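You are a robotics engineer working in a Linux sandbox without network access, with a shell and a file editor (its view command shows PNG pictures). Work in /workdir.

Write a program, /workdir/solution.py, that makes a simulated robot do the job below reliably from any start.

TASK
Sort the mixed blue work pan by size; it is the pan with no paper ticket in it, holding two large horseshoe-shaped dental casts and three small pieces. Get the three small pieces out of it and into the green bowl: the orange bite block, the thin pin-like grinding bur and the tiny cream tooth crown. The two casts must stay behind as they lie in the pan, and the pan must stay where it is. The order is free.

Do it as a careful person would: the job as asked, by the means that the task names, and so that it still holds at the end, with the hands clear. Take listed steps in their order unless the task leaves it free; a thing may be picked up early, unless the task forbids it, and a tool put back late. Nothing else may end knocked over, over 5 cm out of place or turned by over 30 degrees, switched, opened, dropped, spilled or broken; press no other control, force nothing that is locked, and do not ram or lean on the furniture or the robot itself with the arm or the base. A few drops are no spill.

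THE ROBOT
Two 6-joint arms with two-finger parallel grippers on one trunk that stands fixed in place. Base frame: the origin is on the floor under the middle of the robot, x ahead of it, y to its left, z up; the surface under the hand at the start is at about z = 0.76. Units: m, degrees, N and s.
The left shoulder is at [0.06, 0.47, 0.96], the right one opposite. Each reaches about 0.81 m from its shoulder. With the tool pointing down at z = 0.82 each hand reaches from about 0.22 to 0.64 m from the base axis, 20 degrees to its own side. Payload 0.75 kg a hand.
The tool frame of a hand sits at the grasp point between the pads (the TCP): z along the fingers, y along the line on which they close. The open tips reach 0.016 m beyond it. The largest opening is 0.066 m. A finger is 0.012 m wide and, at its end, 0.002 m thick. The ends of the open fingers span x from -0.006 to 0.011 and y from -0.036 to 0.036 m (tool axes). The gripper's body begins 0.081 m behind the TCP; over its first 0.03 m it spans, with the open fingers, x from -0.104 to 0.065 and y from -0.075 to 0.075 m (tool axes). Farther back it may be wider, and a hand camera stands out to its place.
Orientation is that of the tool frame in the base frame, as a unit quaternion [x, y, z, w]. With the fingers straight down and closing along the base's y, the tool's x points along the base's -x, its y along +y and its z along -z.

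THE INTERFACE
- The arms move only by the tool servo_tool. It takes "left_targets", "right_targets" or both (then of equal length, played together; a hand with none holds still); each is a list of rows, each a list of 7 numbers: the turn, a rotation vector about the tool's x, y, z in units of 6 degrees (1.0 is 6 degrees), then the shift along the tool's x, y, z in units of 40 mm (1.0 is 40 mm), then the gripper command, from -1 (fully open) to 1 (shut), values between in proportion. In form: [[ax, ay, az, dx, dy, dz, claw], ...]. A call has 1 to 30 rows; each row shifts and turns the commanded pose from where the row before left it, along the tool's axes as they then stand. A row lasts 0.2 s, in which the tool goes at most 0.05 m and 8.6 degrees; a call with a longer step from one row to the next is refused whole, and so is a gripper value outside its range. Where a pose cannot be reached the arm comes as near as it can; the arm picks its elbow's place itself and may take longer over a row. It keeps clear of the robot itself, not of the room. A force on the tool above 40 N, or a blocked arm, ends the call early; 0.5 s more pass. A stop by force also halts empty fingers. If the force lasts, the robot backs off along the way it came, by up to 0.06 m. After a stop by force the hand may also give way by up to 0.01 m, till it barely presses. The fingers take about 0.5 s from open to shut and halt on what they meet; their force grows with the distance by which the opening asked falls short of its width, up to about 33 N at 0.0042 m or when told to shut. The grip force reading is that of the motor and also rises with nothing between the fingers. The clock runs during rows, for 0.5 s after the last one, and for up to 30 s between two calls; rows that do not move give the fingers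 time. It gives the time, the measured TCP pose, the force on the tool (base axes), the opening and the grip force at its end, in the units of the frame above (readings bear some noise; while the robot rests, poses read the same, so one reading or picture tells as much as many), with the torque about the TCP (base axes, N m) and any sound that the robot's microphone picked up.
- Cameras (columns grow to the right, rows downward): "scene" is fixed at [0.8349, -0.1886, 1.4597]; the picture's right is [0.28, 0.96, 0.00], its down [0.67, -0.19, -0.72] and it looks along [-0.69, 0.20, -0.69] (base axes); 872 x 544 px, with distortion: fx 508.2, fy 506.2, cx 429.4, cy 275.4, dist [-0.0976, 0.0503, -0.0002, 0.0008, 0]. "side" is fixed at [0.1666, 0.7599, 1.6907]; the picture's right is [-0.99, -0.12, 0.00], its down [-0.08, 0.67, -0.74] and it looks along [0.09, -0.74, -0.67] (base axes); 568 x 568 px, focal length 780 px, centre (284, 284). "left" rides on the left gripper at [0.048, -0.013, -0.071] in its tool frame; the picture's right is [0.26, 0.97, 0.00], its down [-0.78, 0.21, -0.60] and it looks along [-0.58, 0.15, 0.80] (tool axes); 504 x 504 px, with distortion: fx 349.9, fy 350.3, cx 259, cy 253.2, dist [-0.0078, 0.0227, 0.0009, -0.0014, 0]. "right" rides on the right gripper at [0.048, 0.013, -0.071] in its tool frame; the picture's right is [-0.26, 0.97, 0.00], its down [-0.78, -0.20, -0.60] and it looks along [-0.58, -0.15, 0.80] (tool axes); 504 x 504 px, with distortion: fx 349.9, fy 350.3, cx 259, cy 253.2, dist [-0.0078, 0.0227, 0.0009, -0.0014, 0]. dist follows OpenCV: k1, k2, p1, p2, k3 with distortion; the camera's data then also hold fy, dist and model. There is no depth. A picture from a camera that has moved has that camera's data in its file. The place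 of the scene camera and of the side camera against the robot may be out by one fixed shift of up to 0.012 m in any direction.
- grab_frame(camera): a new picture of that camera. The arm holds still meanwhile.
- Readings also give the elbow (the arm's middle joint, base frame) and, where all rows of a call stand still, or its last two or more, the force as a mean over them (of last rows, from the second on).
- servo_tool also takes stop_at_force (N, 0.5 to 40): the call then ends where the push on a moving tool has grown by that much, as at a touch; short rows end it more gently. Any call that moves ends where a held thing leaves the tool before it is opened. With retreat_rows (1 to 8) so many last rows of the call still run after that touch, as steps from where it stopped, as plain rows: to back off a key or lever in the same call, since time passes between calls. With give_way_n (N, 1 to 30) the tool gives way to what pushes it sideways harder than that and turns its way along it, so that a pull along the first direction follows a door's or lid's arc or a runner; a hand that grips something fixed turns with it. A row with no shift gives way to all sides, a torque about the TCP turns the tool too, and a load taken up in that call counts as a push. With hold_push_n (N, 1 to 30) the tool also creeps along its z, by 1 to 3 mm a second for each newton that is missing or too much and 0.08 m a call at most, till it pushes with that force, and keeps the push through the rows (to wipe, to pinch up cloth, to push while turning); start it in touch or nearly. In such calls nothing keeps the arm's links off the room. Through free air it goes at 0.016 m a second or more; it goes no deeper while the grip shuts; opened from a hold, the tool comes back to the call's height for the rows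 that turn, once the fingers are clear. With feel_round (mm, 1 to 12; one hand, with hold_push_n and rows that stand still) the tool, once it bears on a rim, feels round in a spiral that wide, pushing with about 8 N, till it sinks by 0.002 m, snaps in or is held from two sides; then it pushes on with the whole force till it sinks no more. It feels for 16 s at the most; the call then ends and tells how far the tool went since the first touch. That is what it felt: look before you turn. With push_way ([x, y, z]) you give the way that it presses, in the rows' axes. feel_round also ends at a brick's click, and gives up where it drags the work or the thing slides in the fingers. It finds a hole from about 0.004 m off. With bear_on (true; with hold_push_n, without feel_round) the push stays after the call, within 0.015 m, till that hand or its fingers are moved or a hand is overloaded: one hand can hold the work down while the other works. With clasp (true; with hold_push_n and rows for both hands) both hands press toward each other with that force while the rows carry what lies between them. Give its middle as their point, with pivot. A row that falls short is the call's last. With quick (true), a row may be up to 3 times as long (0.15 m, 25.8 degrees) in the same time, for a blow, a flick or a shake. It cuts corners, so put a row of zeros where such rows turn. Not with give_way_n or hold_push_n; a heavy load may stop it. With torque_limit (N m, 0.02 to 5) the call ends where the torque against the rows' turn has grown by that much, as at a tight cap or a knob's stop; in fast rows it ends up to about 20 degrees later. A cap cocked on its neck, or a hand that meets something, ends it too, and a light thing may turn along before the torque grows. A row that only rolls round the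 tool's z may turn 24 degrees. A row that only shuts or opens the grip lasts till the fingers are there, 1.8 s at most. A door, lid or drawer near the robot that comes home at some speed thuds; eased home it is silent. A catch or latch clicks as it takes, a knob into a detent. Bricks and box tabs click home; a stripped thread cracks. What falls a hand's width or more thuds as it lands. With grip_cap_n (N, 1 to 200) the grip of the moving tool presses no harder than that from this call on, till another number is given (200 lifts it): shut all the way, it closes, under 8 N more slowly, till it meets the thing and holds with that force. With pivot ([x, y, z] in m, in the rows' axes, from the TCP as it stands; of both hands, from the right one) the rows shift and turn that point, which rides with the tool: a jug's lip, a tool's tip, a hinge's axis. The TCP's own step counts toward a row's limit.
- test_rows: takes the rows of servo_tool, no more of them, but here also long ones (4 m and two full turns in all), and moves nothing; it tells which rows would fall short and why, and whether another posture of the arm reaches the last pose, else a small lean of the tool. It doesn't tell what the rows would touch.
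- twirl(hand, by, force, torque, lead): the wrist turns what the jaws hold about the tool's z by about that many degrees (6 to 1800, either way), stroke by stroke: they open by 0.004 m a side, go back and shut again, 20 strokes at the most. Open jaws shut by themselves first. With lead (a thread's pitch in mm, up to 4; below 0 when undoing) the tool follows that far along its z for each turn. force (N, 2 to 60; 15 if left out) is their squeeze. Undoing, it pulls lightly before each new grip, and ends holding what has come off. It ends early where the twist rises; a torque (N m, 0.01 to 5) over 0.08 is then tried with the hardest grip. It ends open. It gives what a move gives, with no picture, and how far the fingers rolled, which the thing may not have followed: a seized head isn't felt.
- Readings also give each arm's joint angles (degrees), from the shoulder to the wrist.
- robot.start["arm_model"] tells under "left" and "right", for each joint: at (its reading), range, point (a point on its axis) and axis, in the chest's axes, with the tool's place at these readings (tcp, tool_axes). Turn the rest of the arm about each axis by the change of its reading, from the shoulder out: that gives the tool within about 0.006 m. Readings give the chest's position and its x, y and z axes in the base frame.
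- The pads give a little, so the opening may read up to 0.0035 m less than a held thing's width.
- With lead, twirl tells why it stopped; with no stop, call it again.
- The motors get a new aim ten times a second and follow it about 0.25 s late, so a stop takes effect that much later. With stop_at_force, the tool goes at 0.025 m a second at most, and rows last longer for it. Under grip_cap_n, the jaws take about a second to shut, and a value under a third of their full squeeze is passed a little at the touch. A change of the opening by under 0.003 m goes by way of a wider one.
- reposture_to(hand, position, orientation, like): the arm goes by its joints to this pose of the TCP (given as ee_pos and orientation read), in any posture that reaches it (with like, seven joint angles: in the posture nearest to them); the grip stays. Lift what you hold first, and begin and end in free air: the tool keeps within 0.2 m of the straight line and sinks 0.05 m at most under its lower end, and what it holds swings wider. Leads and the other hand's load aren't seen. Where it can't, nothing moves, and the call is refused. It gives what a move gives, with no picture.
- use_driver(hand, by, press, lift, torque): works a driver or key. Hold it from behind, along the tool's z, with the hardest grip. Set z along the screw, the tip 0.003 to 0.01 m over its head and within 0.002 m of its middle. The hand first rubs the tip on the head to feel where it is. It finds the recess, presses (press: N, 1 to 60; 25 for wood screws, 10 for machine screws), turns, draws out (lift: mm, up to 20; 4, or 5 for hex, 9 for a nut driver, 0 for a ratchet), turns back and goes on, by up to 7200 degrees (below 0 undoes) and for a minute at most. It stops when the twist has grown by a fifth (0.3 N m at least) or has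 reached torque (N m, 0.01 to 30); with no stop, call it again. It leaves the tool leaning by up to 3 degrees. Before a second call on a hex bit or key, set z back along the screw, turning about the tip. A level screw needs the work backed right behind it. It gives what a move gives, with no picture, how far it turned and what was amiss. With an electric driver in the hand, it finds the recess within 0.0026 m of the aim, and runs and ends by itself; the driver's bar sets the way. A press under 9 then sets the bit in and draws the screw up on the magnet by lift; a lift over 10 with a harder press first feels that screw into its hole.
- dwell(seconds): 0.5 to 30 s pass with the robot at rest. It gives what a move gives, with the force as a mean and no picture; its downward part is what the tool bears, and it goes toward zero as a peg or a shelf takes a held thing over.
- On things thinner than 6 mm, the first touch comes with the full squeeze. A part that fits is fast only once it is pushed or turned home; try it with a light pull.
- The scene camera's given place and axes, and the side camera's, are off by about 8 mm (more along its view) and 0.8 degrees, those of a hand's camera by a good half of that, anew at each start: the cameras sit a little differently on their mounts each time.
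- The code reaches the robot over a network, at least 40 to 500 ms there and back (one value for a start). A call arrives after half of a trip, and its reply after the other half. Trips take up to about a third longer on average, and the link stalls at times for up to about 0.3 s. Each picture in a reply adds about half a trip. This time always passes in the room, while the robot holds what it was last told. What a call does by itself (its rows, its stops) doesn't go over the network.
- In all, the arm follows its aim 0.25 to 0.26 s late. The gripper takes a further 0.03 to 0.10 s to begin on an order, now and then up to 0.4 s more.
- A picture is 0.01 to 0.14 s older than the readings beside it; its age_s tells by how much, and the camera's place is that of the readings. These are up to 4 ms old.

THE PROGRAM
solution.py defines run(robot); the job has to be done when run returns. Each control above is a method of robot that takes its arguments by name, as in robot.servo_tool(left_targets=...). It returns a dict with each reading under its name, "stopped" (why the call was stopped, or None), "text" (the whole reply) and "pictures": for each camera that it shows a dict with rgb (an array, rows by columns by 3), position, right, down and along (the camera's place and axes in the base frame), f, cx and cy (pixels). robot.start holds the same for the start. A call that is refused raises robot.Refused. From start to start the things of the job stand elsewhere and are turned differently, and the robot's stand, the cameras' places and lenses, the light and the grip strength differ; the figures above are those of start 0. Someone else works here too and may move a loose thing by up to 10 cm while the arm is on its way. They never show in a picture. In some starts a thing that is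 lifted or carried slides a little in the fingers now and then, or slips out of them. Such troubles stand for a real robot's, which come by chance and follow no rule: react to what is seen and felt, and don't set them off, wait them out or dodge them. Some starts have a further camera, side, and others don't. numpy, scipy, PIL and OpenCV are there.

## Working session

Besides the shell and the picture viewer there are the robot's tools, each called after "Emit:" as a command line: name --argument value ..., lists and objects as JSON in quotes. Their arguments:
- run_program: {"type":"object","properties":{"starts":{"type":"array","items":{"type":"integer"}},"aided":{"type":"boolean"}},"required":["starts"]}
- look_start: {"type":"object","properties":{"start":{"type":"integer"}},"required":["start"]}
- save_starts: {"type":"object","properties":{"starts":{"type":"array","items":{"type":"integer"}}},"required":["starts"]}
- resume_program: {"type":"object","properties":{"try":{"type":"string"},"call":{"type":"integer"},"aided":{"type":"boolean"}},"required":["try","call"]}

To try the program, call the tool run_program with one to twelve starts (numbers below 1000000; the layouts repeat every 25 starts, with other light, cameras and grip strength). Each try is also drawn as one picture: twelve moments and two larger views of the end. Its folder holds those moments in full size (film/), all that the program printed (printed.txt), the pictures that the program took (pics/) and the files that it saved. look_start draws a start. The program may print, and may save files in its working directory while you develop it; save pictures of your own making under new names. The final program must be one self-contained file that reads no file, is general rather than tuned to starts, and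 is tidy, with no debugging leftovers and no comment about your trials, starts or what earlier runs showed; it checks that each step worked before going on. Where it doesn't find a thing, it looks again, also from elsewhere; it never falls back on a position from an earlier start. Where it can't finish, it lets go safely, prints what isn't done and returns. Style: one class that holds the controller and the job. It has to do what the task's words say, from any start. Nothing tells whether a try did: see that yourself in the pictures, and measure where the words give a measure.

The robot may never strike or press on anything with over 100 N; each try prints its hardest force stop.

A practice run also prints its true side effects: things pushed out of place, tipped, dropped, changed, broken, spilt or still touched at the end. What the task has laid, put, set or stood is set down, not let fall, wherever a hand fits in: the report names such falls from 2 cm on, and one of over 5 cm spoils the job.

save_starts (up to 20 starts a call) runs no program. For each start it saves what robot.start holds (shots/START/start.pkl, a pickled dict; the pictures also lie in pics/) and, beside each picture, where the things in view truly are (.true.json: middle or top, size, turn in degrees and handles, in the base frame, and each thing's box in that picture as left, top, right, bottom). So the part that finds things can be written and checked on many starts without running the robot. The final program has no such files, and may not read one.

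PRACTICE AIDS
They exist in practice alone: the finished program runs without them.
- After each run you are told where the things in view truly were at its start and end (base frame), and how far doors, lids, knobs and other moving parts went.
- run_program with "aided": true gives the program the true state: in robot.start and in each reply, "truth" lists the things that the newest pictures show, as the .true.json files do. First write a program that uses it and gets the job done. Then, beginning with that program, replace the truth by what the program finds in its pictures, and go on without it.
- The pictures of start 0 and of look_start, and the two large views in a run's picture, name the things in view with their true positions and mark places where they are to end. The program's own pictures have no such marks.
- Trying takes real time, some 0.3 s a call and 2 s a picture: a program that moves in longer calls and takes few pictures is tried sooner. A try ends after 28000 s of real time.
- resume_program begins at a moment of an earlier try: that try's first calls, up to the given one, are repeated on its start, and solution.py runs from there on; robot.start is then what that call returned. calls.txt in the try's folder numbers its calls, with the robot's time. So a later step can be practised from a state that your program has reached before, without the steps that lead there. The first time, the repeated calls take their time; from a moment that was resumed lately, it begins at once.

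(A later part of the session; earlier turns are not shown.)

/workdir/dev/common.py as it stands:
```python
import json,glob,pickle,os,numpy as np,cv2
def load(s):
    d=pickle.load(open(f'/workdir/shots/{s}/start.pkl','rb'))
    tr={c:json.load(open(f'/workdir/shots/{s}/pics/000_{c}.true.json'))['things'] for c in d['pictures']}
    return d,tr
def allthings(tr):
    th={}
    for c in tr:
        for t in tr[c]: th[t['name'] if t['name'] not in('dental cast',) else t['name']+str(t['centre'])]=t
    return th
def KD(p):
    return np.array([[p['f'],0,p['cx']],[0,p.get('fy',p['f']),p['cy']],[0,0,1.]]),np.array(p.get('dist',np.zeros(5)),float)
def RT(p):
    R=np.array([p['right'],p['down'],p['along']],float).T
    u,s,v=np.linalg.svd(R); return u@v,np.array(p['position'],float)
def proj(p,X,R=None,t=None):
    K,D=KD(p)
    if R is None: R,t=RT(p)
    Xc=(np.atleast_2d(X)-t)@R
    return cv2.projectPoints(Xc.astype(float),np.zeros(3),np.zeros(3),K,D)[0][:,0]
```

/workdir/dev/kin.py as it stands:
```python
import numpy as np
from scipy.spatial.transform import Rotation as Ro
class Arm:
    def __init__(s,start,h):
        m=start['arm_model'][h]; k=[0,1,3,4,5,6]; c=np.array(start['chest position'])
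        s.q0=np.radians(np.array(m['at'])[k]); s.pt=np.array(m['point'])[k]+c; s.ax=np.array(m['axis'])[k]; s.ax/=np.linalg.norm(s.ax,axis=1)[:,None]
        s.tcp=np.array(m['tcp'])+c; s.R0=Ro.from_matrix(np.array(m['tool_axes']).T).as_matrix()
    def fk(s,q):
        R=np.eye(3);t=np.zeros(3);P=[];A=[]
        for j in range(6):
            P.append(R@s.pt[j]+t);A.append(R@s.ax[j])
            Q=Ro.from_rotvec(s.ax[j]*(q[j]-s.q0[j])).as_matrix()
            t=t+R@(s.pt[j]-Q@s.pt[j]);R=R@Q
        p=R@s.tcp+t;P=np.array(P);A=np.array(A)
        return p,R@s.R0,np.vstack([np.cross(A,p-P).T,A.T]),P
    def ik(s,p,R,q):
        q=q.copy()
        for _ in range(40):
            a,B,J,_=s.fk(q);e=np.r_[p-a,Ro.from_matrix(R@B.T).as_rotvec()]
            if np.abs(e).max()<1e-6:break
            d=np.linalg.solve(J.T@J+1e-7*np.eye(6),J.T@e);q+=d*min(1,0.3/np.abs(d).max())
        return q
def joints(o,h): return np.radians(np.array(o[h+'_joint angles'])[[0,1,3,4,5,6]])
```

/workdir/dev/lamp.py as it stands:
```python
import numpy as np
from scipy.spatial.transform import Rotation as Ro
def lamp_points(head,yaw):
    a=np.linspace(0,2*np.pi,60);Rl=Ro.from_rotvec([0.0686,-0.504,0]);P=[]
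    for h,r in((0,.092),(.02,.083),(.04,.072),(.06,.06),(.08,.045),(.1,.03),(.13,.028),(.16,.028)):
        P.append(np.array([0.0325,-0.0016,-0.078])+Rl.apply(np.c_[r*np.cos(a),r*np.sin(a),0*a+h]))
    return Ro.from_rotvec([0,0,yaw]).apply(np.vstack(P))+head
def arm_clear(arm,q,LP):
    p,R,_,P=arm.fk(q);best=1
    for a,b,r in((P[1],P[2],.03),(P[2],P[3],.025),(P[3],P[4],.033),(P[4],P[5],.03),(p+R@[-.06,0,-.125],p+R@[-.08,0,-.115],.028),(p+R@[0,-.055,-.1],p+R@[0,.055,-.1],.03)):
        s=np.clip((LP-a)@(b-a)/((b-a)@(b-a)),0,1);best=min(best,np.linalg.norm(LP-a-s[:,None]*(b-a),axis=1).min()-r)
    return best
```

Emit:
run_program --starts '[77,78,61,82,84,85]' --aided true

```text
start 77: the program ran to its end; ended at 456 s after 196 calls; force stops 0; side effects: none; picture: runs/020_start77/film.png
truly, at the start (base frame, m): bite block middle [0.386, -0.33, 0.769], turned -135.0 degrees; green mixing bowl middle [0.313, -0.199, 0.803], turned -135.0 degrees; grinding bur middle [0.415, -0.281, 0.764], turned -135.0 degrees; porcelain crown middle [0.456, -0.258, 0.768], turned -135.0 degrees; dental cast middle [0.28, -0.391, 0.777], turned 16.0 degrees; dental cast middle [0.363, -0.399, 0.777], turned -124.0 degrees; stirring stick middle [0.356, -0.62, 0.82], turned -46.0 degrees; stirring stick middle [0.347, -0.629, 0.819], turned -43.0 degrees; blue spatula middle [0.426, -0.504, 0.771], turned -19.0 degrees; paper tissue middle [0.427, -0.486, 0.768]; paper tissue middle [0.433, -0.514, 0.769]; powder jar lid middle [0.173, -0.659, 0.84], turned to 128.0 degrees (shut 0.0, open 170.0); glass slab middle [0.441, -0.509, 0.763], turned -142.0 degrees; powder spoon middle [0.201, -0.659, 0.819], turned -126.0 degrees; red rinse bowl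 middle [0.334, -0.663, 0.789], turned -135.0 degrees; lamp button middle [0.5, -0.217, 1.302], slid to -0.0 (shut 0.0, open 0.003)
truly, at the end (base frame, m): bite block middle [0.315, -0.197, 0.778], turned -135.0 degrees; green mixing bowl middle [0.313, -0.199, 0.803], turned -135.0 degrees; porcelain crown middle [0.308, -0.205, 0.769], turned -113.0 degrees; dental cast middle [0.278, -0.393, 0.777], turned 16.0 degrees; dental cast middle [0.362, -0.401, 0.777], turned -124.0 degrees; blue work pan middle [0.383, -0.331, 0.797], turned -45.0 degrees; locking tweezers leaf middle [0.222, -0.581, 0.768], turned to 4.5 degrees (shut 0.0, open 4.0); locking tweezers middle [0.221, -0.577, 0.761], turned 44.0 degrees; blue spatula middle [0.426, -0.504, 0.771], turned -19.0 degrees; paper tissue middle [0.427, -0.486, 0.768]; paper tissue middle [0.433, -0.514, 0.769]; glass slab middle [0.441, -0.509, 0.763], turned -142.0 degrees; stirring stick middle [0.356, -0.62, 0.82], turned -46.0 degrees; stirring stick middle [0.347, -0.629, 0.819], turned -43.0 degrees; tweezers slide lock middle [0.178, -0.623, 0.765], slid to 0.0 (shut 0.0, open 0.08); powder jar lid middle [0.173, -0.659, 0.84], turned to 128.0 degrees (shut 0.0, open 170.0)
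truly, parts that move: powder jar lid turns from 0 (shut) to 170 (open) degrees: 128 at the start, 128 to 128 on the way, 128 at the end; lamp button slides from 0 (shut) to 3 (open) mm: -0 at the start, -0 to -0 on the way, -0 at the end; locking tweezers leaf turns from 0 (shut) to 4 (open) degrees: 4.5 at the start, 4.5 to 4.5 on the way, 4.5 at the end; tweezers slide lock slides from 0 (shut) to 80 (open) mm: 0 at the start, 0 to 0 on the way, 0 at the end; syringe plunger slides from 0 (shut) to 45 (open) mm: -0 at the start, -0 to -0 on the way, -0 at the end; ceramic-tipped tweezers leaf turns from 0 (shut) to 4 (open) degrees: 4.5 at the start, 4.5 to 4.5 on the way, 4.5 at the end
All three pieces are in the bowl.
t 455.6 calls 196 []

start 78: the program ran to its end; ended at 478 s after 219 calls; force stops 0; side effects: none; picture: runs/020_start78/film.png
truly, at the start (base frame, m): bite block middle [0.456, -0.06, 0.769], turned -90.0 degrees; green mixing bowl middle [0.312, -0.02, 0.803], turned -90.0 degrees; grinding bur middle [0.442, -0.005, 0.764], turned -90.0 degrees; porcelain crown middle [0.455, 0.04, 0.768], turned -90.0 degrees; dental cast middle [0.425, -0.179, 0.777], turned 61.0 degrees; dental cast middle [0.489, -0.125, 0.777], turned -79.0 degrees; blue work pan middle [0.455, -0.06, 0.797], turned 0.0 degrees; lamp head middle [0.473, 0.14, 1.257], turned to -0.0 degrees (shut 0.0, open 35.0); lamp button middle [0.457, 0.1, 1.302], slid to -0.0 (shut 0.0, open 0.003); paper tissue middle [0.595, -0.142, 0.768]; blue spatula middle [0.608, -0.155, 0.771], turned 26.0 degrees; lid middle [0.559, 0.172, 0.82], turned -115.0 degrees; paper tissue middle [0.62, -0.157, 0.769]; syringe plunger middle [0.518, 0.135,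 0.767], slid to -0.0 (shut 0.0, open 0.045); glass slab middle [0.622, -0.148, 0.763], turned -97.0 degrees; locking tweezers leaf middle [0.518, -0.355, 0.768], turned to 4.5 degrees (shut 0.0, open 4.0)
truly, at the end (base frame, m): bite block middle [0.311, -0.014, 0.775], turned -66.0 degrees; green mixing bowl middle [0.312, -0.02, 0.803], turned -90.0 degrees; dental cast middle [0.425, -0.175, 0.777], turned 61.0 degrees; dental cast middle [0.489, -0.122, 0.777], turned -79.0 degrees; locking tweezers leaf middle [0.518, -0.355, 0.768], turned to 4.5 degrees (shut 0.0, open 4.0); syringe cap middle [0.514, 0.264, 0.767], turned 92.0 degrees; locking tweezers middle [0.514, -0.352, 0.761], turned 89.0 degrees; powder jar lid middle [0.538, -0.444, 0.84], turned to 128.0 degrees (shut 0.0, open 170.0); tweezers slide lock middle [0.517, -0.414, 0.765], slid to 0.0 (shut 0.0, open 0.08); stone die middle [0.533, 0.4, 0.773], turned -70.0 degrees; glaze syringe middle [0.516, 0.213, 0.767], turned 92.0 degrees; powder spoon middle [0.558, -0.424, 0.819], turned -81.0 degrees; porcelain powder jar middle [0.556, -0.41, 0.79], turned -160.0 degrees; ceramic-tipped tweezers leaf middle [0.535, 0.212, 0.767], turned to 4.5 degrees (shut 0.0, open 4.0); ceramic-tipped tweezers middle [0.539, 0.208, 0.761], turned -90.0 degrees; pink flask middle [0.438, -0.643, 0.866], turned -90.0 degrees
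truly, parts that move: lamp head turns from 0 (shut) to 35 (open) degrees: -0 at the start, -0 to -0 on the way, -0 at the end; lamp button slides from 0 (shut) to 3 (open) mm: -0 at the start, -0 to -0 on the way, -0 at the end; syringe plunger slides from 0 (shut) to 45 (open) mm: -0 at the start, -0 to -0 on the way, -0 at the end; locking tweezers leaf turns from 0 (shut) to 4 (open) degrees: 4.5 at the start, 4.5 to 4.5 on the way, 4.5 at the end; ceramic-tipped tweezers leaf turns from 0 (shut) to 4 (open) degrees: 4.5 at the start, 4.5 to 4.5 on the way, 4.5 at the end; powder jar lid turns from 0 (shut) to 170 (open) degrees: 128 at the start, 128 to 128 on the way, 128 at the end; tweezers slide lock slides from 0 (shut) to 80 (open) mm: 0 at the start, 0 to 0 on the way, 0 at the end
All three pieces are in the bowl.
t 477.6 calls 219 []

start 61: the program ran to its end; ended at 431 s after 200 calls; force stops 0; side effects: none; picture: runs/020_start61/film.png
truly, at the start (base frame, m): bite block middle [0.406, 0.04, 0.769], turned -90.0 degrees; green mixing bowl middle [0.262, 0.08, 0.803], turned -90.0 degrees; grinding bur middle [0.392, 0.095, 0.764], turned -90.0 degrees; porcelain crown middle [0.405, 0.14, 0.768], turned -90.0 degrees; dental cast middle [0.375, -0.079, 0.777], turned 61.0 degrees; dental cast middle [0.439, -0.025, 0.777], turned -79.0 degrees; lamp head middle [0.423, 0.24, 1.257], turned to -0.0 degrees (shut 0.0, open 35.0); lamp button middle [0.407, 0.2, 1.302], slid to -0.0 (shut 0.0, open 0.003); blue work pan middle [0.405, 0.04, 0.797], turned 0.0 degrees; paper tissue middle [0.545, -0.042, 0.768]; blue spatula middle [0.558, -0.055, 0.771], turned 26.0 degrees; lid middle [0.509, 0.272, 0.82], turned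 -115.0 degrees; paper tissue middle [0.57, -0.058, 0.769]; glass slab middle [0.572, -0.048, 0.763], turned -97.0 degrees; syringe plunger middle [0.468, 0.235, 0.767], slid to -0.0 (shut 0.0, open 0.045); locking tweezers leaf middle [0.468, -0.255, 0.768], turned to 4.5 degrees (shut 0.0, open 4.0)
truly, at the end (base frame, m): bite block middle [0.267, 0.076, 0.776], turned -107.0 degrees; green mixing bowl middle [0.262, 0.08, 0.803], turned -90.0 degrees; grinding bur middle [0.256, 0.079, 0.765], turned -96.0 degrees; porcelain crown middle [0.256, 0.086, 0.769], turned -90.0 degrees; dental cast middle [0.376, -0.077, 0.777], turned 61.0 degrees; dental cast middle [0.44, -0.024, 0.777], turned -79.0 degrees; pink flask lid middle [0.388, -0.543, 0.975], turned -90.0 degrees; pink flask middle [0.388, -0.543, 0.866], turned -90.0 degrees; powder jar lid middle [0.488, -0.344, 0.84], turned to 128.0 degrees (shut 0.0, open 170.0); tweezers slide lock middle [0.467, -0.315, 0.765], slid to 0.0 (shut 0.0, open 0.08); glaze syringe middle [0.466, 0.313, 0.767], turned 91.0 degrees; orange lid middle [0.497, -0.463, 0.889], turned -90.0 degrees; locking tweezers leaf middle [0.468, -0.255, 0.768], turned to 4.5 degrees (shut 0.0, open 4.0); powder spoon middle [0.508, -0.324, 0.819], turned -81.0 degrees; locking tweezers middle [0.464, -0.252, 0.761], turned 89.0 degrees; ceramic-tipped tweezers leaf middle [0.485, 0.312, 0.767], turned to 4.5 degrees (shut 0.0, open 4.0)
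truly, parts that move: lamp head turns from 0 (shut) to 35 (open) degrees: -0 at the start, -0 to -0 on the way, -0 at the end; lamp button slides from 0 (shut) to 3 (open) mm: -0 at the start, -0 to -0 on the way, -0 at the end; syringe plunger slides from 0 (shut) to 45 (open) mm: -0 at the start, -0 to -0 on the way, -0 at the end; locking tweezers leaf turns from 0 (shut) to 4 (open) degrees: 4.5 at the start, 4.5 to 4.5 on the way, 4.5 at the end; ceramic-tipped tweezers leaf turns from 0 (shut) to 4 (open) degrees: 4.5 at the start, 4.5 to 4.5 on the way, 4.5 at the end; powder jar lid turns from 0 (shut) to 170 (open) degrees: 128 at the start, 128 to 128 on the way, 128 at the end; tweezers slide lock slides from 0 (shut) to 80 (open) mm: 0 at the start, 0 to 0 on the way, 0 at the end
All three pieces are in the bowl.
t 431.2 calls 200 []

start 82: the program ran to its end; ended at 455 s after 205 calls; force stops 0; side effects: none; picture: runs/020_start82/film.png
truly, at the start (base frame, m): bite block middle [0.386, -0.33, 0.769], turned -135.0 degrees; green mixing bowl middle [0.313, -0.199, 0.803], turned -135.0 degrees; grinding bur middle [0.415, -0.281, 0.764], turned -135.0 degrees; porcelain crown middle [0.456, -0.258, 0.768], turned -135.0 degrees; dental cast middle [0.28, -0.391, 0.777], turned 16.0 degrees; dental cast middle [0.363, -0.399, 0.777], turned -124.0 degrees; lamp button middle [0.5, -0.217, 1.302], slid to -0.0 (shut 0.0, open 0.003); lamp head middle [0.539, -0.2, 1.257], turned to -0.0 degrees (shut 0.0, open 35.0); blue work pan middle [0.385, -0.329, 0.797], turned -45.0 degrees; blue spatula middle [0.426, -0.504, 0.771], turned -19.0 degrees; paper tissue middle [0.427, -0.486, 0.768]; stirring stick middle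 [0.356, -0.62, 0.82], turned -46.0 degrees; paper tissue middle [0.433, -0.514, 0.769]; stirring stick middle [0.347, -0.629, 0.819], turned -43.0 degrees; glass slab middle [0.441, -0.509, 0.763], turned -142.0 degrees; stain brush middle [0.573, -0.392, 0.783], turned -59.0 degrees
truly, at the end (base frame, m): bite block middle [0.305, -0.194, 0.775], turned -134.0 degrees; green mixing bowl middle [0.313, -0.199, 0.803], turned -135.0 degrees; grinding bur middle [0.315, -0.193, 0.766], turned -135.0 degrees; dental cast middle [0.278, -0.393, 0.777], turned 16.0 degrees; dental cast middle [0.361, -0.4, 0.777], turned -124.0 degrees; blue work pan middle [0.383, -0.33, 0.797], turned -45.0 degrees; locking tweezers leaf middle [0.222, -0.581, 0.768], turned to 4.5 degrees (shut 0.0, open 4.0); locking tweezers middle [0.221, -0.577, 0.761], turned 44.0 degrees; blue spatula middle [0.426, -0.504, 0.771], turned -19.0 degrees; paper tissue middle [0.427, -0.486, 0.768]; paper tissue middle [0.433, -0.514, 0.769]; glass slab middle [0.441, -0.509, 0.763], turned -142.0 degrees; stirring stick middle [0.356, -0.62, 0.82], turned -46.0 degrees; stirring stick middle [0.347, -0.629, 0.819], turned -43.0 degrees; powder jar lid middle [0.173, -0.659, 0.84], turned to 128.0 degrees (shut 0.0, open 170.0); porcelain powder jar middle [0.209, -0.648, 0.79], turned 155.0 degrees
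truly, parts that move: lamp button slides from 0 (shut) to 3 (open) mm: -0 at the start, -0 to -0 on the way, -0 at the end; lamp head turns from 0 (shut) to 35 (open) degrees: -0 at the start, -0 to -0 on the way, -0 at the end; locking tweezers leaf turns from 0 (shut) to 4 (open) degrees: 4.5 at the start, 4.5 to 4.5 on the way, 4.5 at the end; powder jar lid turns from 0 (shut) to 170 (open) degrees: 128 at the start, 128 to 128 on the way, 128 at the end; syringe plunger slides from 0 (shut) to 45 (open) mm: -0 at the start, -0 to -0 on the way, -0 at the end; ceramic-tipped tweezers leaf turns from 0 (shut) to 4 (open) degrees: 4.5 at the start, 4.5 to 4.5 on the way, 4.5 at the end
All three pieces are in the bowl.
t 455.3 calls 205 []

start 84: the program ran to its end; ended at 582 s after 247 calls; force stops 0; side effects: none; picture: runs/020_start84/film.png
truly, at the start (base frame, m): bite block middle [0.406, -0.01, 0.769], turned -90.0 degrees; green mixing bowl middle [0.262, 0.03, 0.803], turned -90.0 degrees; grinding bur middle [0.392, 0.045, 0.764], turned -90.0 degrees; porcelain crown middle [0.405, 0.09, 0.768], turned -90.0 degrees; dental cast middle [0.375, -0.129, 0.777], turned 61.0 degrees; dental cast middle [0.439, -0.075, 0.777], turned -79.0 degrees; lamp head middle [0.423, 0.19, 1.257], turned to -0.0 degrees (shut 0.0, open 35.0); blue work pan middle [0.405, -0.01, 0.797], turned 0.0 degrees; paper tissue middle [0.545, -0.092, 0.768]; blue spatula middle [0.558, -0.105, 0.771], turned 26.0 degrees; paper tissue middle [0.57, -0.107, 0.769]; glass slab middle [0.572, -0.098, 0.763], turned -97.0 degrees; stirring stick middle [0.59, -0.237, 0.82], turned -1.0 degrees; stirring stick middle [0.59, -0.249, 0.819], turned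 2.0 degrees; locking tweezers leaf middle [0.468, -0.305, 0.768], turned to 4.5 degrees (shut 0.0, open 4.0); stain brush middle [0.583, 0.078, 0.783], turned -14.0 degrees
truly, at the end (base frame, m): bite block middle [0.262, 0.015, 0.774], turned -1.0 degrees; green mixing bowl middle [0.262, 0.03, 0.803], turned -90.0 degrees; dental cast middle [0.374, -0.13, 0.777], turned 61.0 degrees; dental cast middle [0.438, -0.076, 0.777], turned -79.0 degrees; powder jar lid middle [0.488, -0.394, 0.84], turned to 128.0 degrees (shut 0.0, open 170.0); locking tweezers leaf middle [0.468, -0.305, 0.768], turned to 4.5 degrees (shut 0.0, open 4.0); tweezers slide lock middle [0.467, -0.364, 0.765], slid to 0.0 (shut 0.0, open 0.08); locking tweezers middle [0.464, -0.302, 0.761], turned 89.0 degrees; pink flask lid middle [0.388, -0.593, 0.975], turned -90.0 degrees; powder spoon middle [0.508, -0.374, 0.819], turned -81.0 degrees; glaze syringe middle [0.466, 0.263, 0.767], turned 92.0 degrees; pink flask middle [0.388, -0.593, 0.866], turned -90.0 degrees; porcelain powder jar middle [0.506, -0.36, 0.79], turned -160.0 degrees; orange lid middle [0.497, -0.513, 0.889], turned -90.0 degrees; ceramic-tipped tweezers leaf middle [0.485, 0.262, 0.767], turned to 4.5 degrees (shut 0.0, open 4.0); lid middle [0.509, 0.222, 0.82], turned -115.0 degrees
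truly, parts that move: lamp head turns from 0 (shut) to 35 (open) degrees: -0 at the start, -0 to -0 on the way, -0 at the end; locking tweezers leaf turns from 0 (shut) to 4 (open) degrees: 4.5 at the start, 4.5 to 4.5 on the way, 4.5 at the end; syringe plunger slides from 0 (shut) to 45 (open) mm: -0 at the start, -0 to -0 on the way, -0 at the end; ceramic-tipped tweezers leaf turns from 0 (shut) to 4 (open) degrees: 4.5 at the start, 4.5 to 4.5 on the way, 4.5 at the end; powder jar lid turns from 0 (shut) to 170 (open) degrees: 128 at the start, 128 to 128 on the way, 128 at the end; tweezers slide lock slides from 0 (shut) to 80 (open) mm: 0 at the start, 0 to 0 on the way, 0 at the end
All three pieces are in the bowl.
t 582.2 calls 247 []

start 85: the program ran to its end; ended at 547 s after 220 calls; force stops 0; side effects: none; picture: runs/020_start85/film.png
truly, at the start (base frame, m): bite block middle [0.456, -0.01, 0.769], turned -90.0 degrees; green mixing bowl middle [0.312, 0.03, 0.803], turned -90.0 degrees; grinding bur middle [0.442, 0.045, 0.764], turned -90.0 degrees; porcelain crown middle [0.455, 0.09, 0.768], turned -90.0 degrees; dental cast middle [0.425, -0.129, 0.777], turned 61.0 degrees; dental cast middle [0.489, -0.075, 0.777], turned -79.0 degrees; lamp head middle [0.473, 0.19, 1.257], turned to -0.0 degrees (shut 0.0, open 35.0); lamp button middle [0.457, 0.15, 1.302], slid to -0.0 (shut 0.0, open 0.003); lid middle [0.559, 0.222, 0.82], turned -115.0 degrees; syringe plunger middle [0.518, 0.185, 0.767], slid to -0.0 (shut 0.0, open 0.045); glaze syringe middle [0.516, 0.263, 0.767], turned 91.0 degrees; blue work pan middle [0.455, -0.01, 0.797], turned 0.0 degrees; thinner bottle middle [0.559, 0.222, 0.792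], turned -115.0 degrees; ceramic-tipped tweezers leaf middle [0.535, 0.262, 0.767], turned to 4.5 degrees (shut 0.0, open 4.0); syringe cap middle [0.514, 0.314, 0.767], turned 91.0 degrees; ceramic-tipped tweezers middle [0.539, 0.258, 0.761], turned -90.0 degrees
truly, at the end (base frame, m): bite block middle [0.32, 0.03, 0.776], turned -102.0 degrees; green mixing bowl middle [0.312, 0.03, 0.803], turned -90.0 degrees; dental cast middle [0.424, -0.135, 0.777], turned 61.0 degrees; dental cast middle [0.488, -0.081, 0.777], turned -79.0 degrees; powder jar lid middle [0.538, -0.394, 0.84], turned to 128.0 degrees (shut 0.0, open 170.0); syringe cap middle [0.514, 0.314, 0.767], turned 91.0 degrees; pink flask middle [0.438, -0.593, 0.866], turned -90.0 degrees; locking tweezers leaf middle [0.518, -0.305, 0.768], turned to 4.5 degrees (shut 0.0, open 4.0); tweezers slide lock middle [0.517, -0.365, 0.765], slid to 0.0 (shut 0.0, open 0.08); glaze syringe middle [0.516, 0.263, 0.767], turned 91.0 degrees; locking tweezers middle [0.514, -0.302, 0.761], turned 89.0 degrees; powder spoon middle [0.558, -0.374, 0.819], turned -81.0 degrees; ceramic-tipped tweezers leaf middle [0.535, 0.262, 0.767], turned to 4.5 degrees (shut 0.0, open 4.0); ceramic-tipped tweezers middle [0.539, 0.258, 0.761], turned -90.0 degrees; stone die middle [0.533, 0.449, 0.773], turned -70.0 degrees; porcelain powder jar middle [0.556, -0.36, 0.79], turned -160.0 degrees
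truly, parts that move: lamp head turns from 0 (shut) to 35 (open) degrees: -0 at the start, -0 to -0 on the way, -0 at the end; lamp button slides from 0 (shut) to 3 (open) mm: -0 at the start, -0 to -0 on the way, -0 at the end; syringe plunger slides from 0 (shut) to 45 (open) mm: -0 at the start, -0 to -0 on the way, -0 at the end; ceramic-tipped tweezers leaf turns from 0 (shut) to 4 (open) degrees: 4.5 at the start, 4.5 to 4.5 on the way, 4.5 at the end; locking tweezers leaf turns from 0 (shut) to 4 (open) degrees: 4.5 at the start, 4.5 to 4.5 on the way, 4.5 at the end; powder jar lid turns from 0 (shut) to 170 (open) degrees: 128 at the start, 128 to 128 on the way, 128 at the end; tweezers slide lock slides from 0 (shut) to 80 (open) mm: 0 at the start, 0 to 0 on the way, 0 at the end
All three pieces are in the bowl.
t 546.4 calls 220 []
```

```bash
cd /workdir; export OMP_NUM_THREADS=1; cp -r src dev/src_v6; for r in runs/020*; do echo $r $(grep "sight bite block True\|FAKESLIP\|LINE_UP.*False\|PICK.*False\|STOP" $r/trace.txt | sed 's/.*m0\.[0-9]* \(h[0-9]*\).*/\1/; s/.*FAKESLIP.*/|/; s/.*LINE_UP \(...\).*/LU-\1/; s/.*PICK \(...\).*/PF-\1/; s/.*STOP.*/STOP/' | uniq | tr '\n' ' '); done; python dev/lampchk.py runs/020* runs/018*
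```

```text
runs/020_start61 h12 | h12 | h12 | h12
runs/020_start77 h12 | h12 | h12 | h12
runs/020_start78 h12 | h12 | h12 | h12
runs/020_start82 h12 | h12 | h12 | h12 LU-bit PF-bit h46 h12
runs/020_start84 h12 | h12 LU-bit PF-bit h12 | h12 | h12 STOP h26
runs/020_start85 h12 | h12 | h12 | h12
020_start61 {'l:search_pan': (33, 49), 'l:pick': (2, 164), 'l:put': (15, 182)}
020_start77 {}
020_start78 {'l:pick': (37, 63), 'l:put': (48, 80)}
020_start82 {}
020_start84 {'l:park': (48, 1), 'l:search_pan': (18, 122), 'l:pick': (28, 13), 'l:put': (27, 108)}
020_start85 {'l:search_pan': (52, 60), 'l:pick': (27, 127), 'l:put': (26, 122)}
018_start67 {'l:search_pan': (16, 65), 'l:pick': (13, 42), 'l:put': (31, 182)}
018_start77 {}
018_start78 {'l:search_pan': (42, 245), 'l:pick': (40, 79), 'l:put': (51, 97)}
018_start79 {'l:search_pan': (33, 50), 'l:pick': (16, 135), 'l:put': (20, 127)}
018_start80 {'l:search_pan': (16, 72), 'l:pick': (30, 47)}
018_start81 {'l:search_pan': (32, 86), 'l:pick': (16, 220), 'l:put': (14, 239)}
```

```bash
cd /workdir; ls; ls src dev; wc -l src/*; cat dev/mk.sh; cat dev/lamp.py dev/lampchk.py
```

```text
dev
pics
runs
shots
solution.py
src
start0
dev:
a1.py
a10.py
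a10_lib.py
a11.py
a12.py
a2.py
a3.py
a4.py
a5.py
a6.py
a7.py
a8.py
a9.py
b1.py
base0.py
bowls.py
c1.py
c2.py
c3.py
c4.py
c5.py
c6.py
casts.png
cfg.py
common.py
core.py
core_old.py
cover.pkl
cover.py
cover2.py
cover3.py
d1.py
d2.py
d3.py
d3.sh
ed.py
ev.py
ev2.py
evs.py
f1.py
fl.py
g1.py
geo.py
h2.py
held.py
hist.py
hook.py
hook_move.py
hook_pinch.py
hook_shuffle.py
hook_slip.py
hook_slip2.py
kin.py
lamp.py
lamp2.py
lampchk.py
m1.png
m2.png
m3.png
m_bi.png
m_bu.png
m_cr.png
mk.sh
mkbur.py
mkset.py
mont.py
pinch.py
poses.pkl
rep.py
src_v1
src_v2
src_v3
src_v4
src_v5
src_v6
st1.py
t1.py
t_dbg.py
t_locate.py
t_map.py
t_mc.py
t_mock.py
t_move.py
t_plan.py
t_replay0.py
tab.py
v1.py
viz.py
vl.py

src:
p0_head.py
p1_kin.py
p2_est.py
p3_det.py
p4_move.py
p5_job.py
  273 src/p0_head.py
   76 src/p1_kin.py
  350 src/p2_est.py
  136 src/p3_det.py
  307 src/p4_move.py
  251 src/p5_job.py
 1393 total
#!/bin/bash
# mk.sh [hookfile]: builds dev/core.py (final form) and solution.py (with dev hooks if given)
cd /workdir; cat src/p?_*.py > dev/core.py
if [ -n "$1" ]; then cat dev/core.py "$@" > solution.py; fi
import numpy as np
from scipy.spatial.transform import Rotation as Ro
def lamp_points(head,yaw):
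    a=np.linspace(0,2*np.pi,60);Rl=Ro.from_rotvec([0.0686,-0.504,0]);P=[]
    for h,r in((0,.092),(.02,.083),(.04,.072),(.06,.06),(.08,.045),(.1,.03),(.13,.028),(.16,.028)):
        P.append(np.array([0.0325,-0.0016,-0.078])+Rl.apply(np.c_[r*np.cos(a),r*np.sin(a),0*a+h]))
    return Ro.from_rotvec([0,0,yaw]).apply(np.vstack(P))+head
def arm_clear(arm,q,LP):
    p,R,_,P=arm.fk(q);best=1
    for a,b,r in((P[1],P[2],.03),(P[2],P[3],.025),(P[3],P[4],.033),(P[4],P[5],.03),(p+R@[-.06,0,-.125],p+R@[-.08,0,-.115],.028),(p+R@[0,-.055,-.1],p+R@[0,.055,-.1],.03)):
        s=np.clip((LP-a)@(b-a)/((b-a)@(b-a)),0,1);best=min(best,np.linalg.norm(LP-a-s[:,None]*(b-a),axis=1).min()-r)
    return best
"""min clearance between arm and lamp shade over the logged moves (interpolating the commanded rows)"""
import sys,pickle; sys.path.insert(0,'dev')
import numpy as np
from common import load,allthings
from kin import Arm,joints
from lamp import *
from scipy.spatial.transform import Rotation as Ro
for run in sys.argv[1:]:
    run=run.split('/')[-1]
    d=pickle.load(open(f'runs/{run}/log.pkl','rb')); st=int(run.split('start')[1])%25
    th=allthings(load(st)[1]); LP=lamp_points(np.array(th['lamp head']['centre']),np.radians(th['blue work pan']['yaw']))
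    A={h:Arm(d['start'],h) for h in('left','right')}; q={h:joints(d['start'],h) for h in A}; best={}
    for i,e in enumerate(d['log']):
        if e['call']!='servo_tool': continue
        h='left' if 'left_targets' in e['kw'] else 'right'; qq=q[h]; p,R,_,_=A[h].fk(qq); c=1
        rows=e['kw'][h+'_targets']
        for k,r in enumerate(rows):
            p=p+R@(np.array(r[3:6])*.04); R=R@Ro.from_rotvec(np.radians(6*np.array(r[:3]))).as_matrix()
            if k%3==2: qq=A[h].ik(p,R,qq); c=min(c,arm_clear(A[h],qq,LP))
        q[h]=joints(e['o'],h); c=min(c,arm_clear(A[h],q[h],LP))
        tag=[t for t in e['stack'] if t in('park','bring','search_pan','pick','put','in_bowl','find_bench')]; tag=h[0]+':'+(tag[-1] if tag else '-')
        if c<best.get(tag,(9,))[0]: best[tag]=(c,i+1)
    print(run,{k:(round(v[0]*1e3),v[1]) for k,v in best.items() if v[0]<.06})
```

```bash
cd /workdir; cat src/p0_head* src/p1_kin*
```

```text
"""Moves the bite block, the bur and the crown out of the blue work pan into the green bowl."""
from collections import namedtuple
from functools import reduce
from itertools import product
from types import SimpleNamespace

import cv2
import numpy as np
from scipy.spatial.transform import Rotation

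HANDS = ("left", "right")
FIXED_CAMERAS = ("scene", "side")
TABLE = 0.76

# The pan in its own frame: origin on the table under its middle, y along it, the low end at -y.
PAN_RIM, PAN_OUT, PAN_IN = 0.0815, 0.0775, 0.0746
PAN_LIP, PAN_SLOPE, PAN_FLOOR_END, PAN_END = -0.1695, -0.0935, 0.160, 0.1645
PAN_FLOOR, PAN_LIP_HEIGHT, PAN_HEIGHT = 0.003, 0.032, 0.075
CAST_HEIGHT = 0.031

# The bowl: its inner radius at some heights over the table, and its rim.
BOWL_HEIGHTS, BOWL_RADII = (0.004, 0.018, 0.045, 0.085), (0.028, 0.039, 0.051, 0.060)
BOWL_FLOOR, BOWL_HEIGHT, BOWL_RIM = 0.004, 0.085, 0.0635

# The gripper in the tool frame: the point between its tips, and the outline of a shut finger.
TIP = np.array([0.004, 0.0, 0.0152])
FINGER = np.array([(0.0188, 0.0238, -0.035), (0.0088, 0.0018, 0.0152), (0.0088, 0.0, 0.0152),
                   (-0.001, 0.0, 0.0152), (-0.0208, 0.0053, -0.04)])
FULL_OPENING = 0.066

# A way to take a piece: the angle of the fingers to its length, by how many degrees they may well be
# turned and rolled against it and how far shifted along it, the opening, and the cost of this way.
Way = namedtuple("Way", "angle skew roll slide opening cost")

# A way in which a piece may lie: its size then, the heights at which its outline is sought, the probes
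# that pair a point on it with points beside it, and the merit of a sure find.
Stance = namedtuple("Stance", "size levels probes sure")

# A piece: how it usually lies and how it may after a fall; the force to hold it with, the height of the
# tips over the floor and the ways to take it.
Piece = namedtuple("Piece", "usual fallen force tips ways")


def block_stance(length, width, height, sure):
    """The bite block, resting on a face of this length and width."""
    sides = [((x, (width / 2 - 0.0025) * s), (x, (width / 2 + 0.0035) * s))
             for x in np.linspace(-0.36, 0.36, 7) * length for s in (-1, 1)]
    ends = [(((length / 2 - 0.006) * s, y), ((length / 2 + 0.002) * s, y))
            for y in np.linspace(-0.35, 0.35, 4) * width for s in (-1, 1)]
    return Stance((length, width, height), [0.002, height - 0.001], sides + ends, sure)


BUR_PROBES = ([((x, 0), (x, 0.003), (x, -0.003)) for x in np.linspace(-0.012, 0.012, 13)]
              + [((0.011 * s, 0), (x * s, 0)) for x in (0.016, 0.0175, 0.02) for s in (-1, 1)])
CROWN_PROBES = [np.outer((0.0028, r), (np.cos(a), np.sin(a)))
                for r in (0.008, 0.0115) for a in np.radians(np.arange(0, 360, 22.5))]
PIECES = {
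    "bur": Piece(
        usual=Stance((0.027, 0.0024, 0.003), [0.0015], BUR_PROBES, 0.65), fallen=[],
        force=7.5, tips=0.0, ways=[Way(0, 15, 4, 0.003, 0.014, 0), Way(90, 10, 1.5, 0.001, 0.038, 12)]),
    "crown": Piece(
        usual=Stance((0.010, 0.010, 0.010), [0.002, 0.008], CROWN_PROBES, 0.7), fallen=[],
        force=12, tips=0.0025, ways=[Way(0, None, 6, 0.001, 0.025, 0), Way(0, None, 6, 0.001, 0.019, 3)]),
    "bite block": Piece(
        usual=block_stance(0.050, 0.026, 0.012, 0.62),
        fallen=[block_stance(0.050, 0.012, 0.026, 0.68), block_stance(0.026, 0.012, 0.046, 0.68)],
        force=15, tips=0.003, ways=[Way(0, 6, 4, 0.005, 0.046, 0), Way(0, 5, 4, 0.005, 0.037, 2),
                                    Way(90, 5, 2.5, 0.003, 0.063, 5)]),
}
FAINT = 0.45
RELEASE_GAP = 0.010
LEAST_ROOM = 0.002
ROUNDS, TRIES = 2, 4

# Heights of the tips over the table. The hands stay low, as a lamp hangs over the bench.
PARK_HEIGHT, ENTRY_HEIGHT, CARRY_HEIGHT = 0.16, 0.14, 0.105
HOVER = 0.04

# From where to look into the pan: the hand's turn, and its place across and along the pan.
VIEWPOINTS = ((0, -0.015, 0.03), (0, -0.05, 0.01), (-1.3, -0.015, 0.02), (-1.6, -0.04, 0.08),
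              (0, 0.02, -0.03), (1.6, -0.04, -0.03), (1.3, -0.04, -0.09))

# Near full stretch the joints' friction reads as a large force, so the wrist stays this far in.
EASY_STRETCH, MOST_STRETCH = 0.90, 0.955
MOST_LEAN, MOST_TWIST = np.radians([32, 155])

# Per joint: half of the band within which friction holds it still, and the band's middle.
DEAD_BAND = np.radians([0.17, 1.16, 0.4, 0.1, 0.22, 0.13])
SAG = np.radians([0.0, -0.77, 0.12, 0.05, -0.2, 0.0])

# The estimated state: pan, bowl, the error of each camera's mount and of each arm's joint readings.
STATE = {"pan": np.arange(0, 3), "bowl": np.arange(3, 5), "scene": np.arange(5, 11),
         "side": np.arange(11, 17), "left": np.arange(17, 23), "right": np.arange(23, 29),
         "left arm": np.arange(29, 35), "right arm": np.arange(35, 41)}
PAN_SPREAD, BOWL_SPREAD = np.array([0.012, 0.012, 0.05]), np.array([0.012, 0.012])
JOINT_SPREAD, TIP_SPREAD, MOUNT_SPREAD = np.radians([2.0, 1.0, 1.5, 4.0, 2.5, 2.0]), 0.008, 0.0004
SPREAD = np.r_[PAN_SPREAD, BOWL_SPREAD, ([0.01] * 3 + [0.01] * 3) * 2,
               ([0.006] * 3 + [MOUNT_SPREAD] * 3) * 2, JOINT_SPREAD, JOINT_SPREAD]

# The shifts of a hand's camera on its mount that are tried against the outline of the fingers.
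MOUNT_SHIFTS = 0.0007 * np.array([cell for cell in product(range(-21, 22), repeat=3) if np.dot(cell, cell) < 450])

DOWN = np.diag([-1.0, 1.0, -1.0, 1.0])

# The pictures that are laid flat: the size of a cell, half their extent and the floor's height.
CELL = 0.0005
PLAN_SIZE = {"pan": np.array([0.085, 0.17]), "bowl": np.array([0.05, 0.05])}
FLOOR = {"pan": PAN_FLOOR, "bowl": BOWL_FLOOR}

inv = np.linalg.inv
norm = np.linalg.norm


def frame(turn=(0, 0, 0), shift=(0, 0, 0)):
    """The 4 x 4 transform with this rotation vector and shift."""
    result = np.eye(4)
    result[:3, :3] = cv2.Rodrigues(np.array(turn, float))[0]
    result[:3, 3] = shift
    return result


def placed(pose, position):
    """The pose with its orientation kept, at another position."""
    result = pose.copy()
    result[:3, 3] = position
    return result


def raised(pose, height):
    return frame(shift=(0, 0, height)) @ pose


def backed(pose, distance):
    """The tool's pose, drawn back along its fingers."""
    return pose @ frame(shift=(0, 0, -distance))


def turn_of(pose):
    return Rotation.from_matrix(pose[:3, :3]).as_rotvec()


def apply(pose, points):
    return np.asarray(points, float) @ pose[:3, :3].T + pose[:3, 3]


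def unit(vectors):
    return vectors / (norm(vectors, axis=-1, keepdims=True) + 1e-12)


def wrapped(angle):
    return (angle + np.pi) % (2 * np.pi) - np.pi


def disc(radius):
    return cv2.getStructuringElement(cv2.MORPH_ELLIPSE, (2 * radius + 1,) * 2)


def sample(image, pixels, outside=np.nan):
    """The image at a two-dimensional array of pixel positions."""
    return cv2.remap(image, pixels.astype(np.float32), None, cv2.INTER_LINEAR,
                     borderMode=cv2.BORDER_CONSTANT, borderValue=(outside,) * 3)


def shifter(maps, margin=64):
    """A function that gives every second cell of these maps, shifted by some cells in x and y."""
    rows, columns = maps[0, ::2, ::2].shape
    padded = np.pad(maps, ((0, 0), (margin, margin), (margin, margin)), constant_values=np.nan)
    quarters = {(x, y): padded[:, y::2, x::2].copy() for x in (0, 1) for y in (0, 1)}

    def shifted(cells):
        x, y = cells + margin
        return quarters[x % 2, y % 2][:, y // 2:y // 2 + rows, x // 2:x // 2 + columns]
    return shifted


def warmth(rgb):
    """How orange these colours are."""
    red, green, blue = np.moveaxis(rgb, -1, 0)
    return (red - blue) / (red + 20) * (red > green)


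def filled(colour_map):
    """The regions of a colour map, with their holes filled."""
    mask = (colour_map > 0.35).astype(np.uint8)
    contours = cv2.findContours(mask, cv2.RETR_EXTERNAL, cv2.CHAIN_APPROX_SIMPLE)[0]
    return cv2.drawContours(mask, contours, -1, 1, cv2.FILLED)


def project(picture, camera, points):
    """Pixels of the points, for a camera whose pose is given in the points' frame."""
    local = (points - camera[:3, 3]) @ camera[:3, :3]
    depth = np.maximum(local[..., 2], 1e-3)
    x, y = local[..., 0] / depth, local[..., 1] / depth
    k1, k2, p1, p2, k3 = picture.get("dist", np.zeros(5))
    r = np.minimum(x * x + y * y, 2.0)
    u = x * k + 2 * p1 * x * y + p2 * (r + 2 * x * x)
    v = y * k + 2 * p2 * x * y + p1 * (r + 2 * y * y)
    return np.stack([picture["f"] * u + picture["cx"],
                     picture.get("fy", picture["f"]) * v + picture["cy"]], -1)


def outward_normals(picture, camera, points, along, outward):
    """The normals, in the picture, of edges that run along and face outward at the points."""
    pixels, ahead, away = (project(picture, camera, points + 1e-3 * step) for step in (0, along, outward))
    normals = unit(ahead - pixels)[:, ::-1] * (-1, 1)
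    return normals * np.sign(((away - pixels) * normals).sum(1, keepdims=True))


def step_table(image, pixels, normals, reach, width):
    """How much the image falls along each normal, at every offset from -reach to reach."""
    offsets = np.arange(-reach - width, reach + width + 1)
    profile = sample(image, pixels[:, None] + offsets[None, :, None] * normals[:, None])
    n = 2 * reach + 1
    table = sum(profile[:, i:i + n] - profile[:, width + 1 + i:width + 1 + i + n]
                for i in range(width)) / width
    return np.nan_to_num(table if table.ndim == 2 else norm(table, axis=2))


def strongest_step(image, pixels, normals, reach, width):
    """Offset and size of the strongest step along each normal, near ones preferred."""
    table = step_table(image, pixels, normals, reach, width)
    best = (table * (1 - 0.3 * np.linspace(-1, 1, 2 * reach + 1) ** 2)).argmax(1)
    best = np.clip(best, 1, 2 * reach - 1)
    before, at, after = (table[np.arange(len(best)), best + i] for i in (-1, 0, 1))
    fraction = 0.5 * (before - after) / np.minimum(before - 2 * at + after, -1e-6)
    return best - reach + np.clip(fraction, -1, 1), at


def line_points(lines, spacing, least=2):
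    """Evenly spaced points on the lines, and the direction of the line at each."""
    points, directions = [], []
    for a, b in np.array(lines, float):
        n = max(least, int(norm(b - a) / spacing))
        points.append(a + np.outer((np.arange(n) + 0.5) / n, b - a))
        directions.append(np.tile(unit(b - a), (n, 1)))
    return np.vstack(points), np.vstack(directions)


def pan_wall_height(y):
    return np.interp(y, [PAN_LIP, PAN_SLOPE], [PAN_LIP_HEIGHT, PAN_HEIGHT])


def pan_hit(origin, rays, half_width):
    """How many of its own lengths each ray goes before it meets the pan, in the pan's frame."""
    nearest = np.full(len(rays), np.inf)
    walls = ((0, half_width), (0, -half_width), (1, PAN_END), (1, PAN_LIP + 0.002), (2, PAN_FLOOR))
    for axis, level in walls:
        length = (level - origin[axis]) / np.where(rays[:, axis] == 0, 1e-9, rays[:, axis])
        x, y, z = (origin + length[:, None] * rays).T
        hit = ((length > 0) & (abs(x) < half_width + 1e-6) & (y > PAN_LIP) & (y < PAN_END + 1e-6)
               & (z > 0) & (z < pan_wall_height(y)))
        nearest = np.where(hit, np.minimum(nearest, length), nearest)
    return nearest


class PanSorter:
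    """Finds the pan and the bowl, keeps the arms calibrated on them and moves the pieces."""

    def __init__(self, robot):
        self.robot = robot
        self.reading = robot.start
        self.random = np.random.default_rng(0)
        self.state = np.zeros(len(SPREAD))
        self.covariance = np.diag(SPREAD ** 2)
        self.arms = {hand: self.make_arm(hand) for hand in HANDS}
        self.working_hand = None
        self.spots = {}
        self.disturbed = set()
        self.cast_votes = 0
        self.cast_distance = None
        self.delivered = []

    # ---- Kinematics ----

    def make_arm(self, hand):
        model = self.robot.start["arm_model"][hand]
        used = [0, 1, 3, 4, 5, 6]
        chest = np.eye(4)
        chest[:3, :3] = np.transpose(self.robot.start["chest axes"])
        chest[:3, 3] = self.robot.start["chest position"]
        tool = frame(Rotation.from_matrix(np.transpose(model["tool_axes"])).as_rotvec(), model["tcp"])
        points = apply(chest, np.array(model["point"])[used])
        shoulder, elbow, wrist = points[[1, 2, 4]]
        return SimpleNamespace(
            used=used, home=np.radians(model["at"])[used], points=points, tool=chest @ tool,
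            axes=unit(np.array(model["axis"])[used] @ chest[:3, :3].T),
            shoulder=shoulder, length=norm(elbow - shoulder) + norm(wrist - elbow),
            wrist=apply(inv(chest @ tool), wrist) - TIP,
            mount=inv(self.read_pose(hand)) @ self.given_pose(self.robot.start["pictures"][hand]),
            mount_votes=-0.15 * (norm(MOUNT_SHIFTS, axis=1) / 0.0035) ** 2, mount_shift=np.zeros(3),
            band=DEAD_BAND.copy(), slack=-SAG, opening=FULL_OPENING, missed={name: [] for name in PIECES},
            holds=None, load=None, taken_at=None, seen_at=None)

    def read_pose(self, hand):
        turn = Rotation.from_quat(self.reading[hand + "_orientation"]).as_rotvec()
        return frame(turn, self.reading[hand + "_ee_pos"])

    def read_joints(self, hand):
        return np.radians(self.reading[hand + "_joint angles"])[self.arms[hand].used]

    def forward(self, hand, joints):
        """The tool's pose at these joint angles, and its Jacobian (shift, then turn)."""
        arm = self.arms[hand]
        pose, points, axes = np.eye(4), [], []
        for point, axis, angle in zip(arm.points, arm.axes, joints - arm.home):
            points.append(apply(pose, point))
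            axes.append(pose[:3, :3] @ axis)
            turn = frame(axis * angle)
            pose = pose @ placed(turn, point - turn[:3, :3] @ point)
        pose = pose @ arm.tool
        return pose, np.hstack([np.cross(axes, pose[:3, 3] - points), axes]).T

    def inverse(self, hand, target, joints):
        """The joint angles near the given ones that put the tool at the target."""
        for _ in range(30):
            pose, jacobian = self.forward(hand, joints)
            error = np.r_[target[:3, 3] - pose[:3, 3], turn_of(target @ inv(pose))]
            if norm(error) < 1e-6:
                break
            step = np.linalg.solve(jacobian.T @ jacobian + 1e-7 * np.eye(6), jacobian.T @ error)
            joints = joints + step * min(1, 0.3 / abs(step).max())
        return joints

    def true_pose(self, hand, joints, read_pose, state):
        """Where the tool is, given its readings and the estimated errors of the joints."""
        true = self.forward(hand, joints + state[STATE[hand + " arm"]])[0]
        return true @ inv(self.forward(hand, joints)[0]) @ read_pose

    def tips(self, hand):
        """The pose of the point between the fingertips."""
        tool = self.true_pose(hand, self.read_joints(hand), self.read_pose(hand), self.state)
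        return tool @ frame(shift=TIP)

    def stretch(self, hand, tips):
        """How far the arm is stretched at a pose of the tips (or at several); 1 is straight."""
        arm = self.arms[hand]
        wrist = tips[..., :3, :3] @ arm.wrist + tips[..., :3, 3]
        return norm(wrist - arm.shoulder, axis=-1) / arm.length

    def leaned(self, hand, tips, stretch):
        """The pose, leaned towards the shoulder as little as keeps the arm within that stretch."""
        axis = unit(np.cross([0, 0, 1], self.arms[hand].shoulder - tips[:3, 3]))
        for angle in np.radians(np.arange(0, 35, 0.25)):
            pose = placed(frame(axis * angle) @ tips, tips[:3, 3])
            if self.stretch(hand, pose) <= stretch:
                break
        return pose
```

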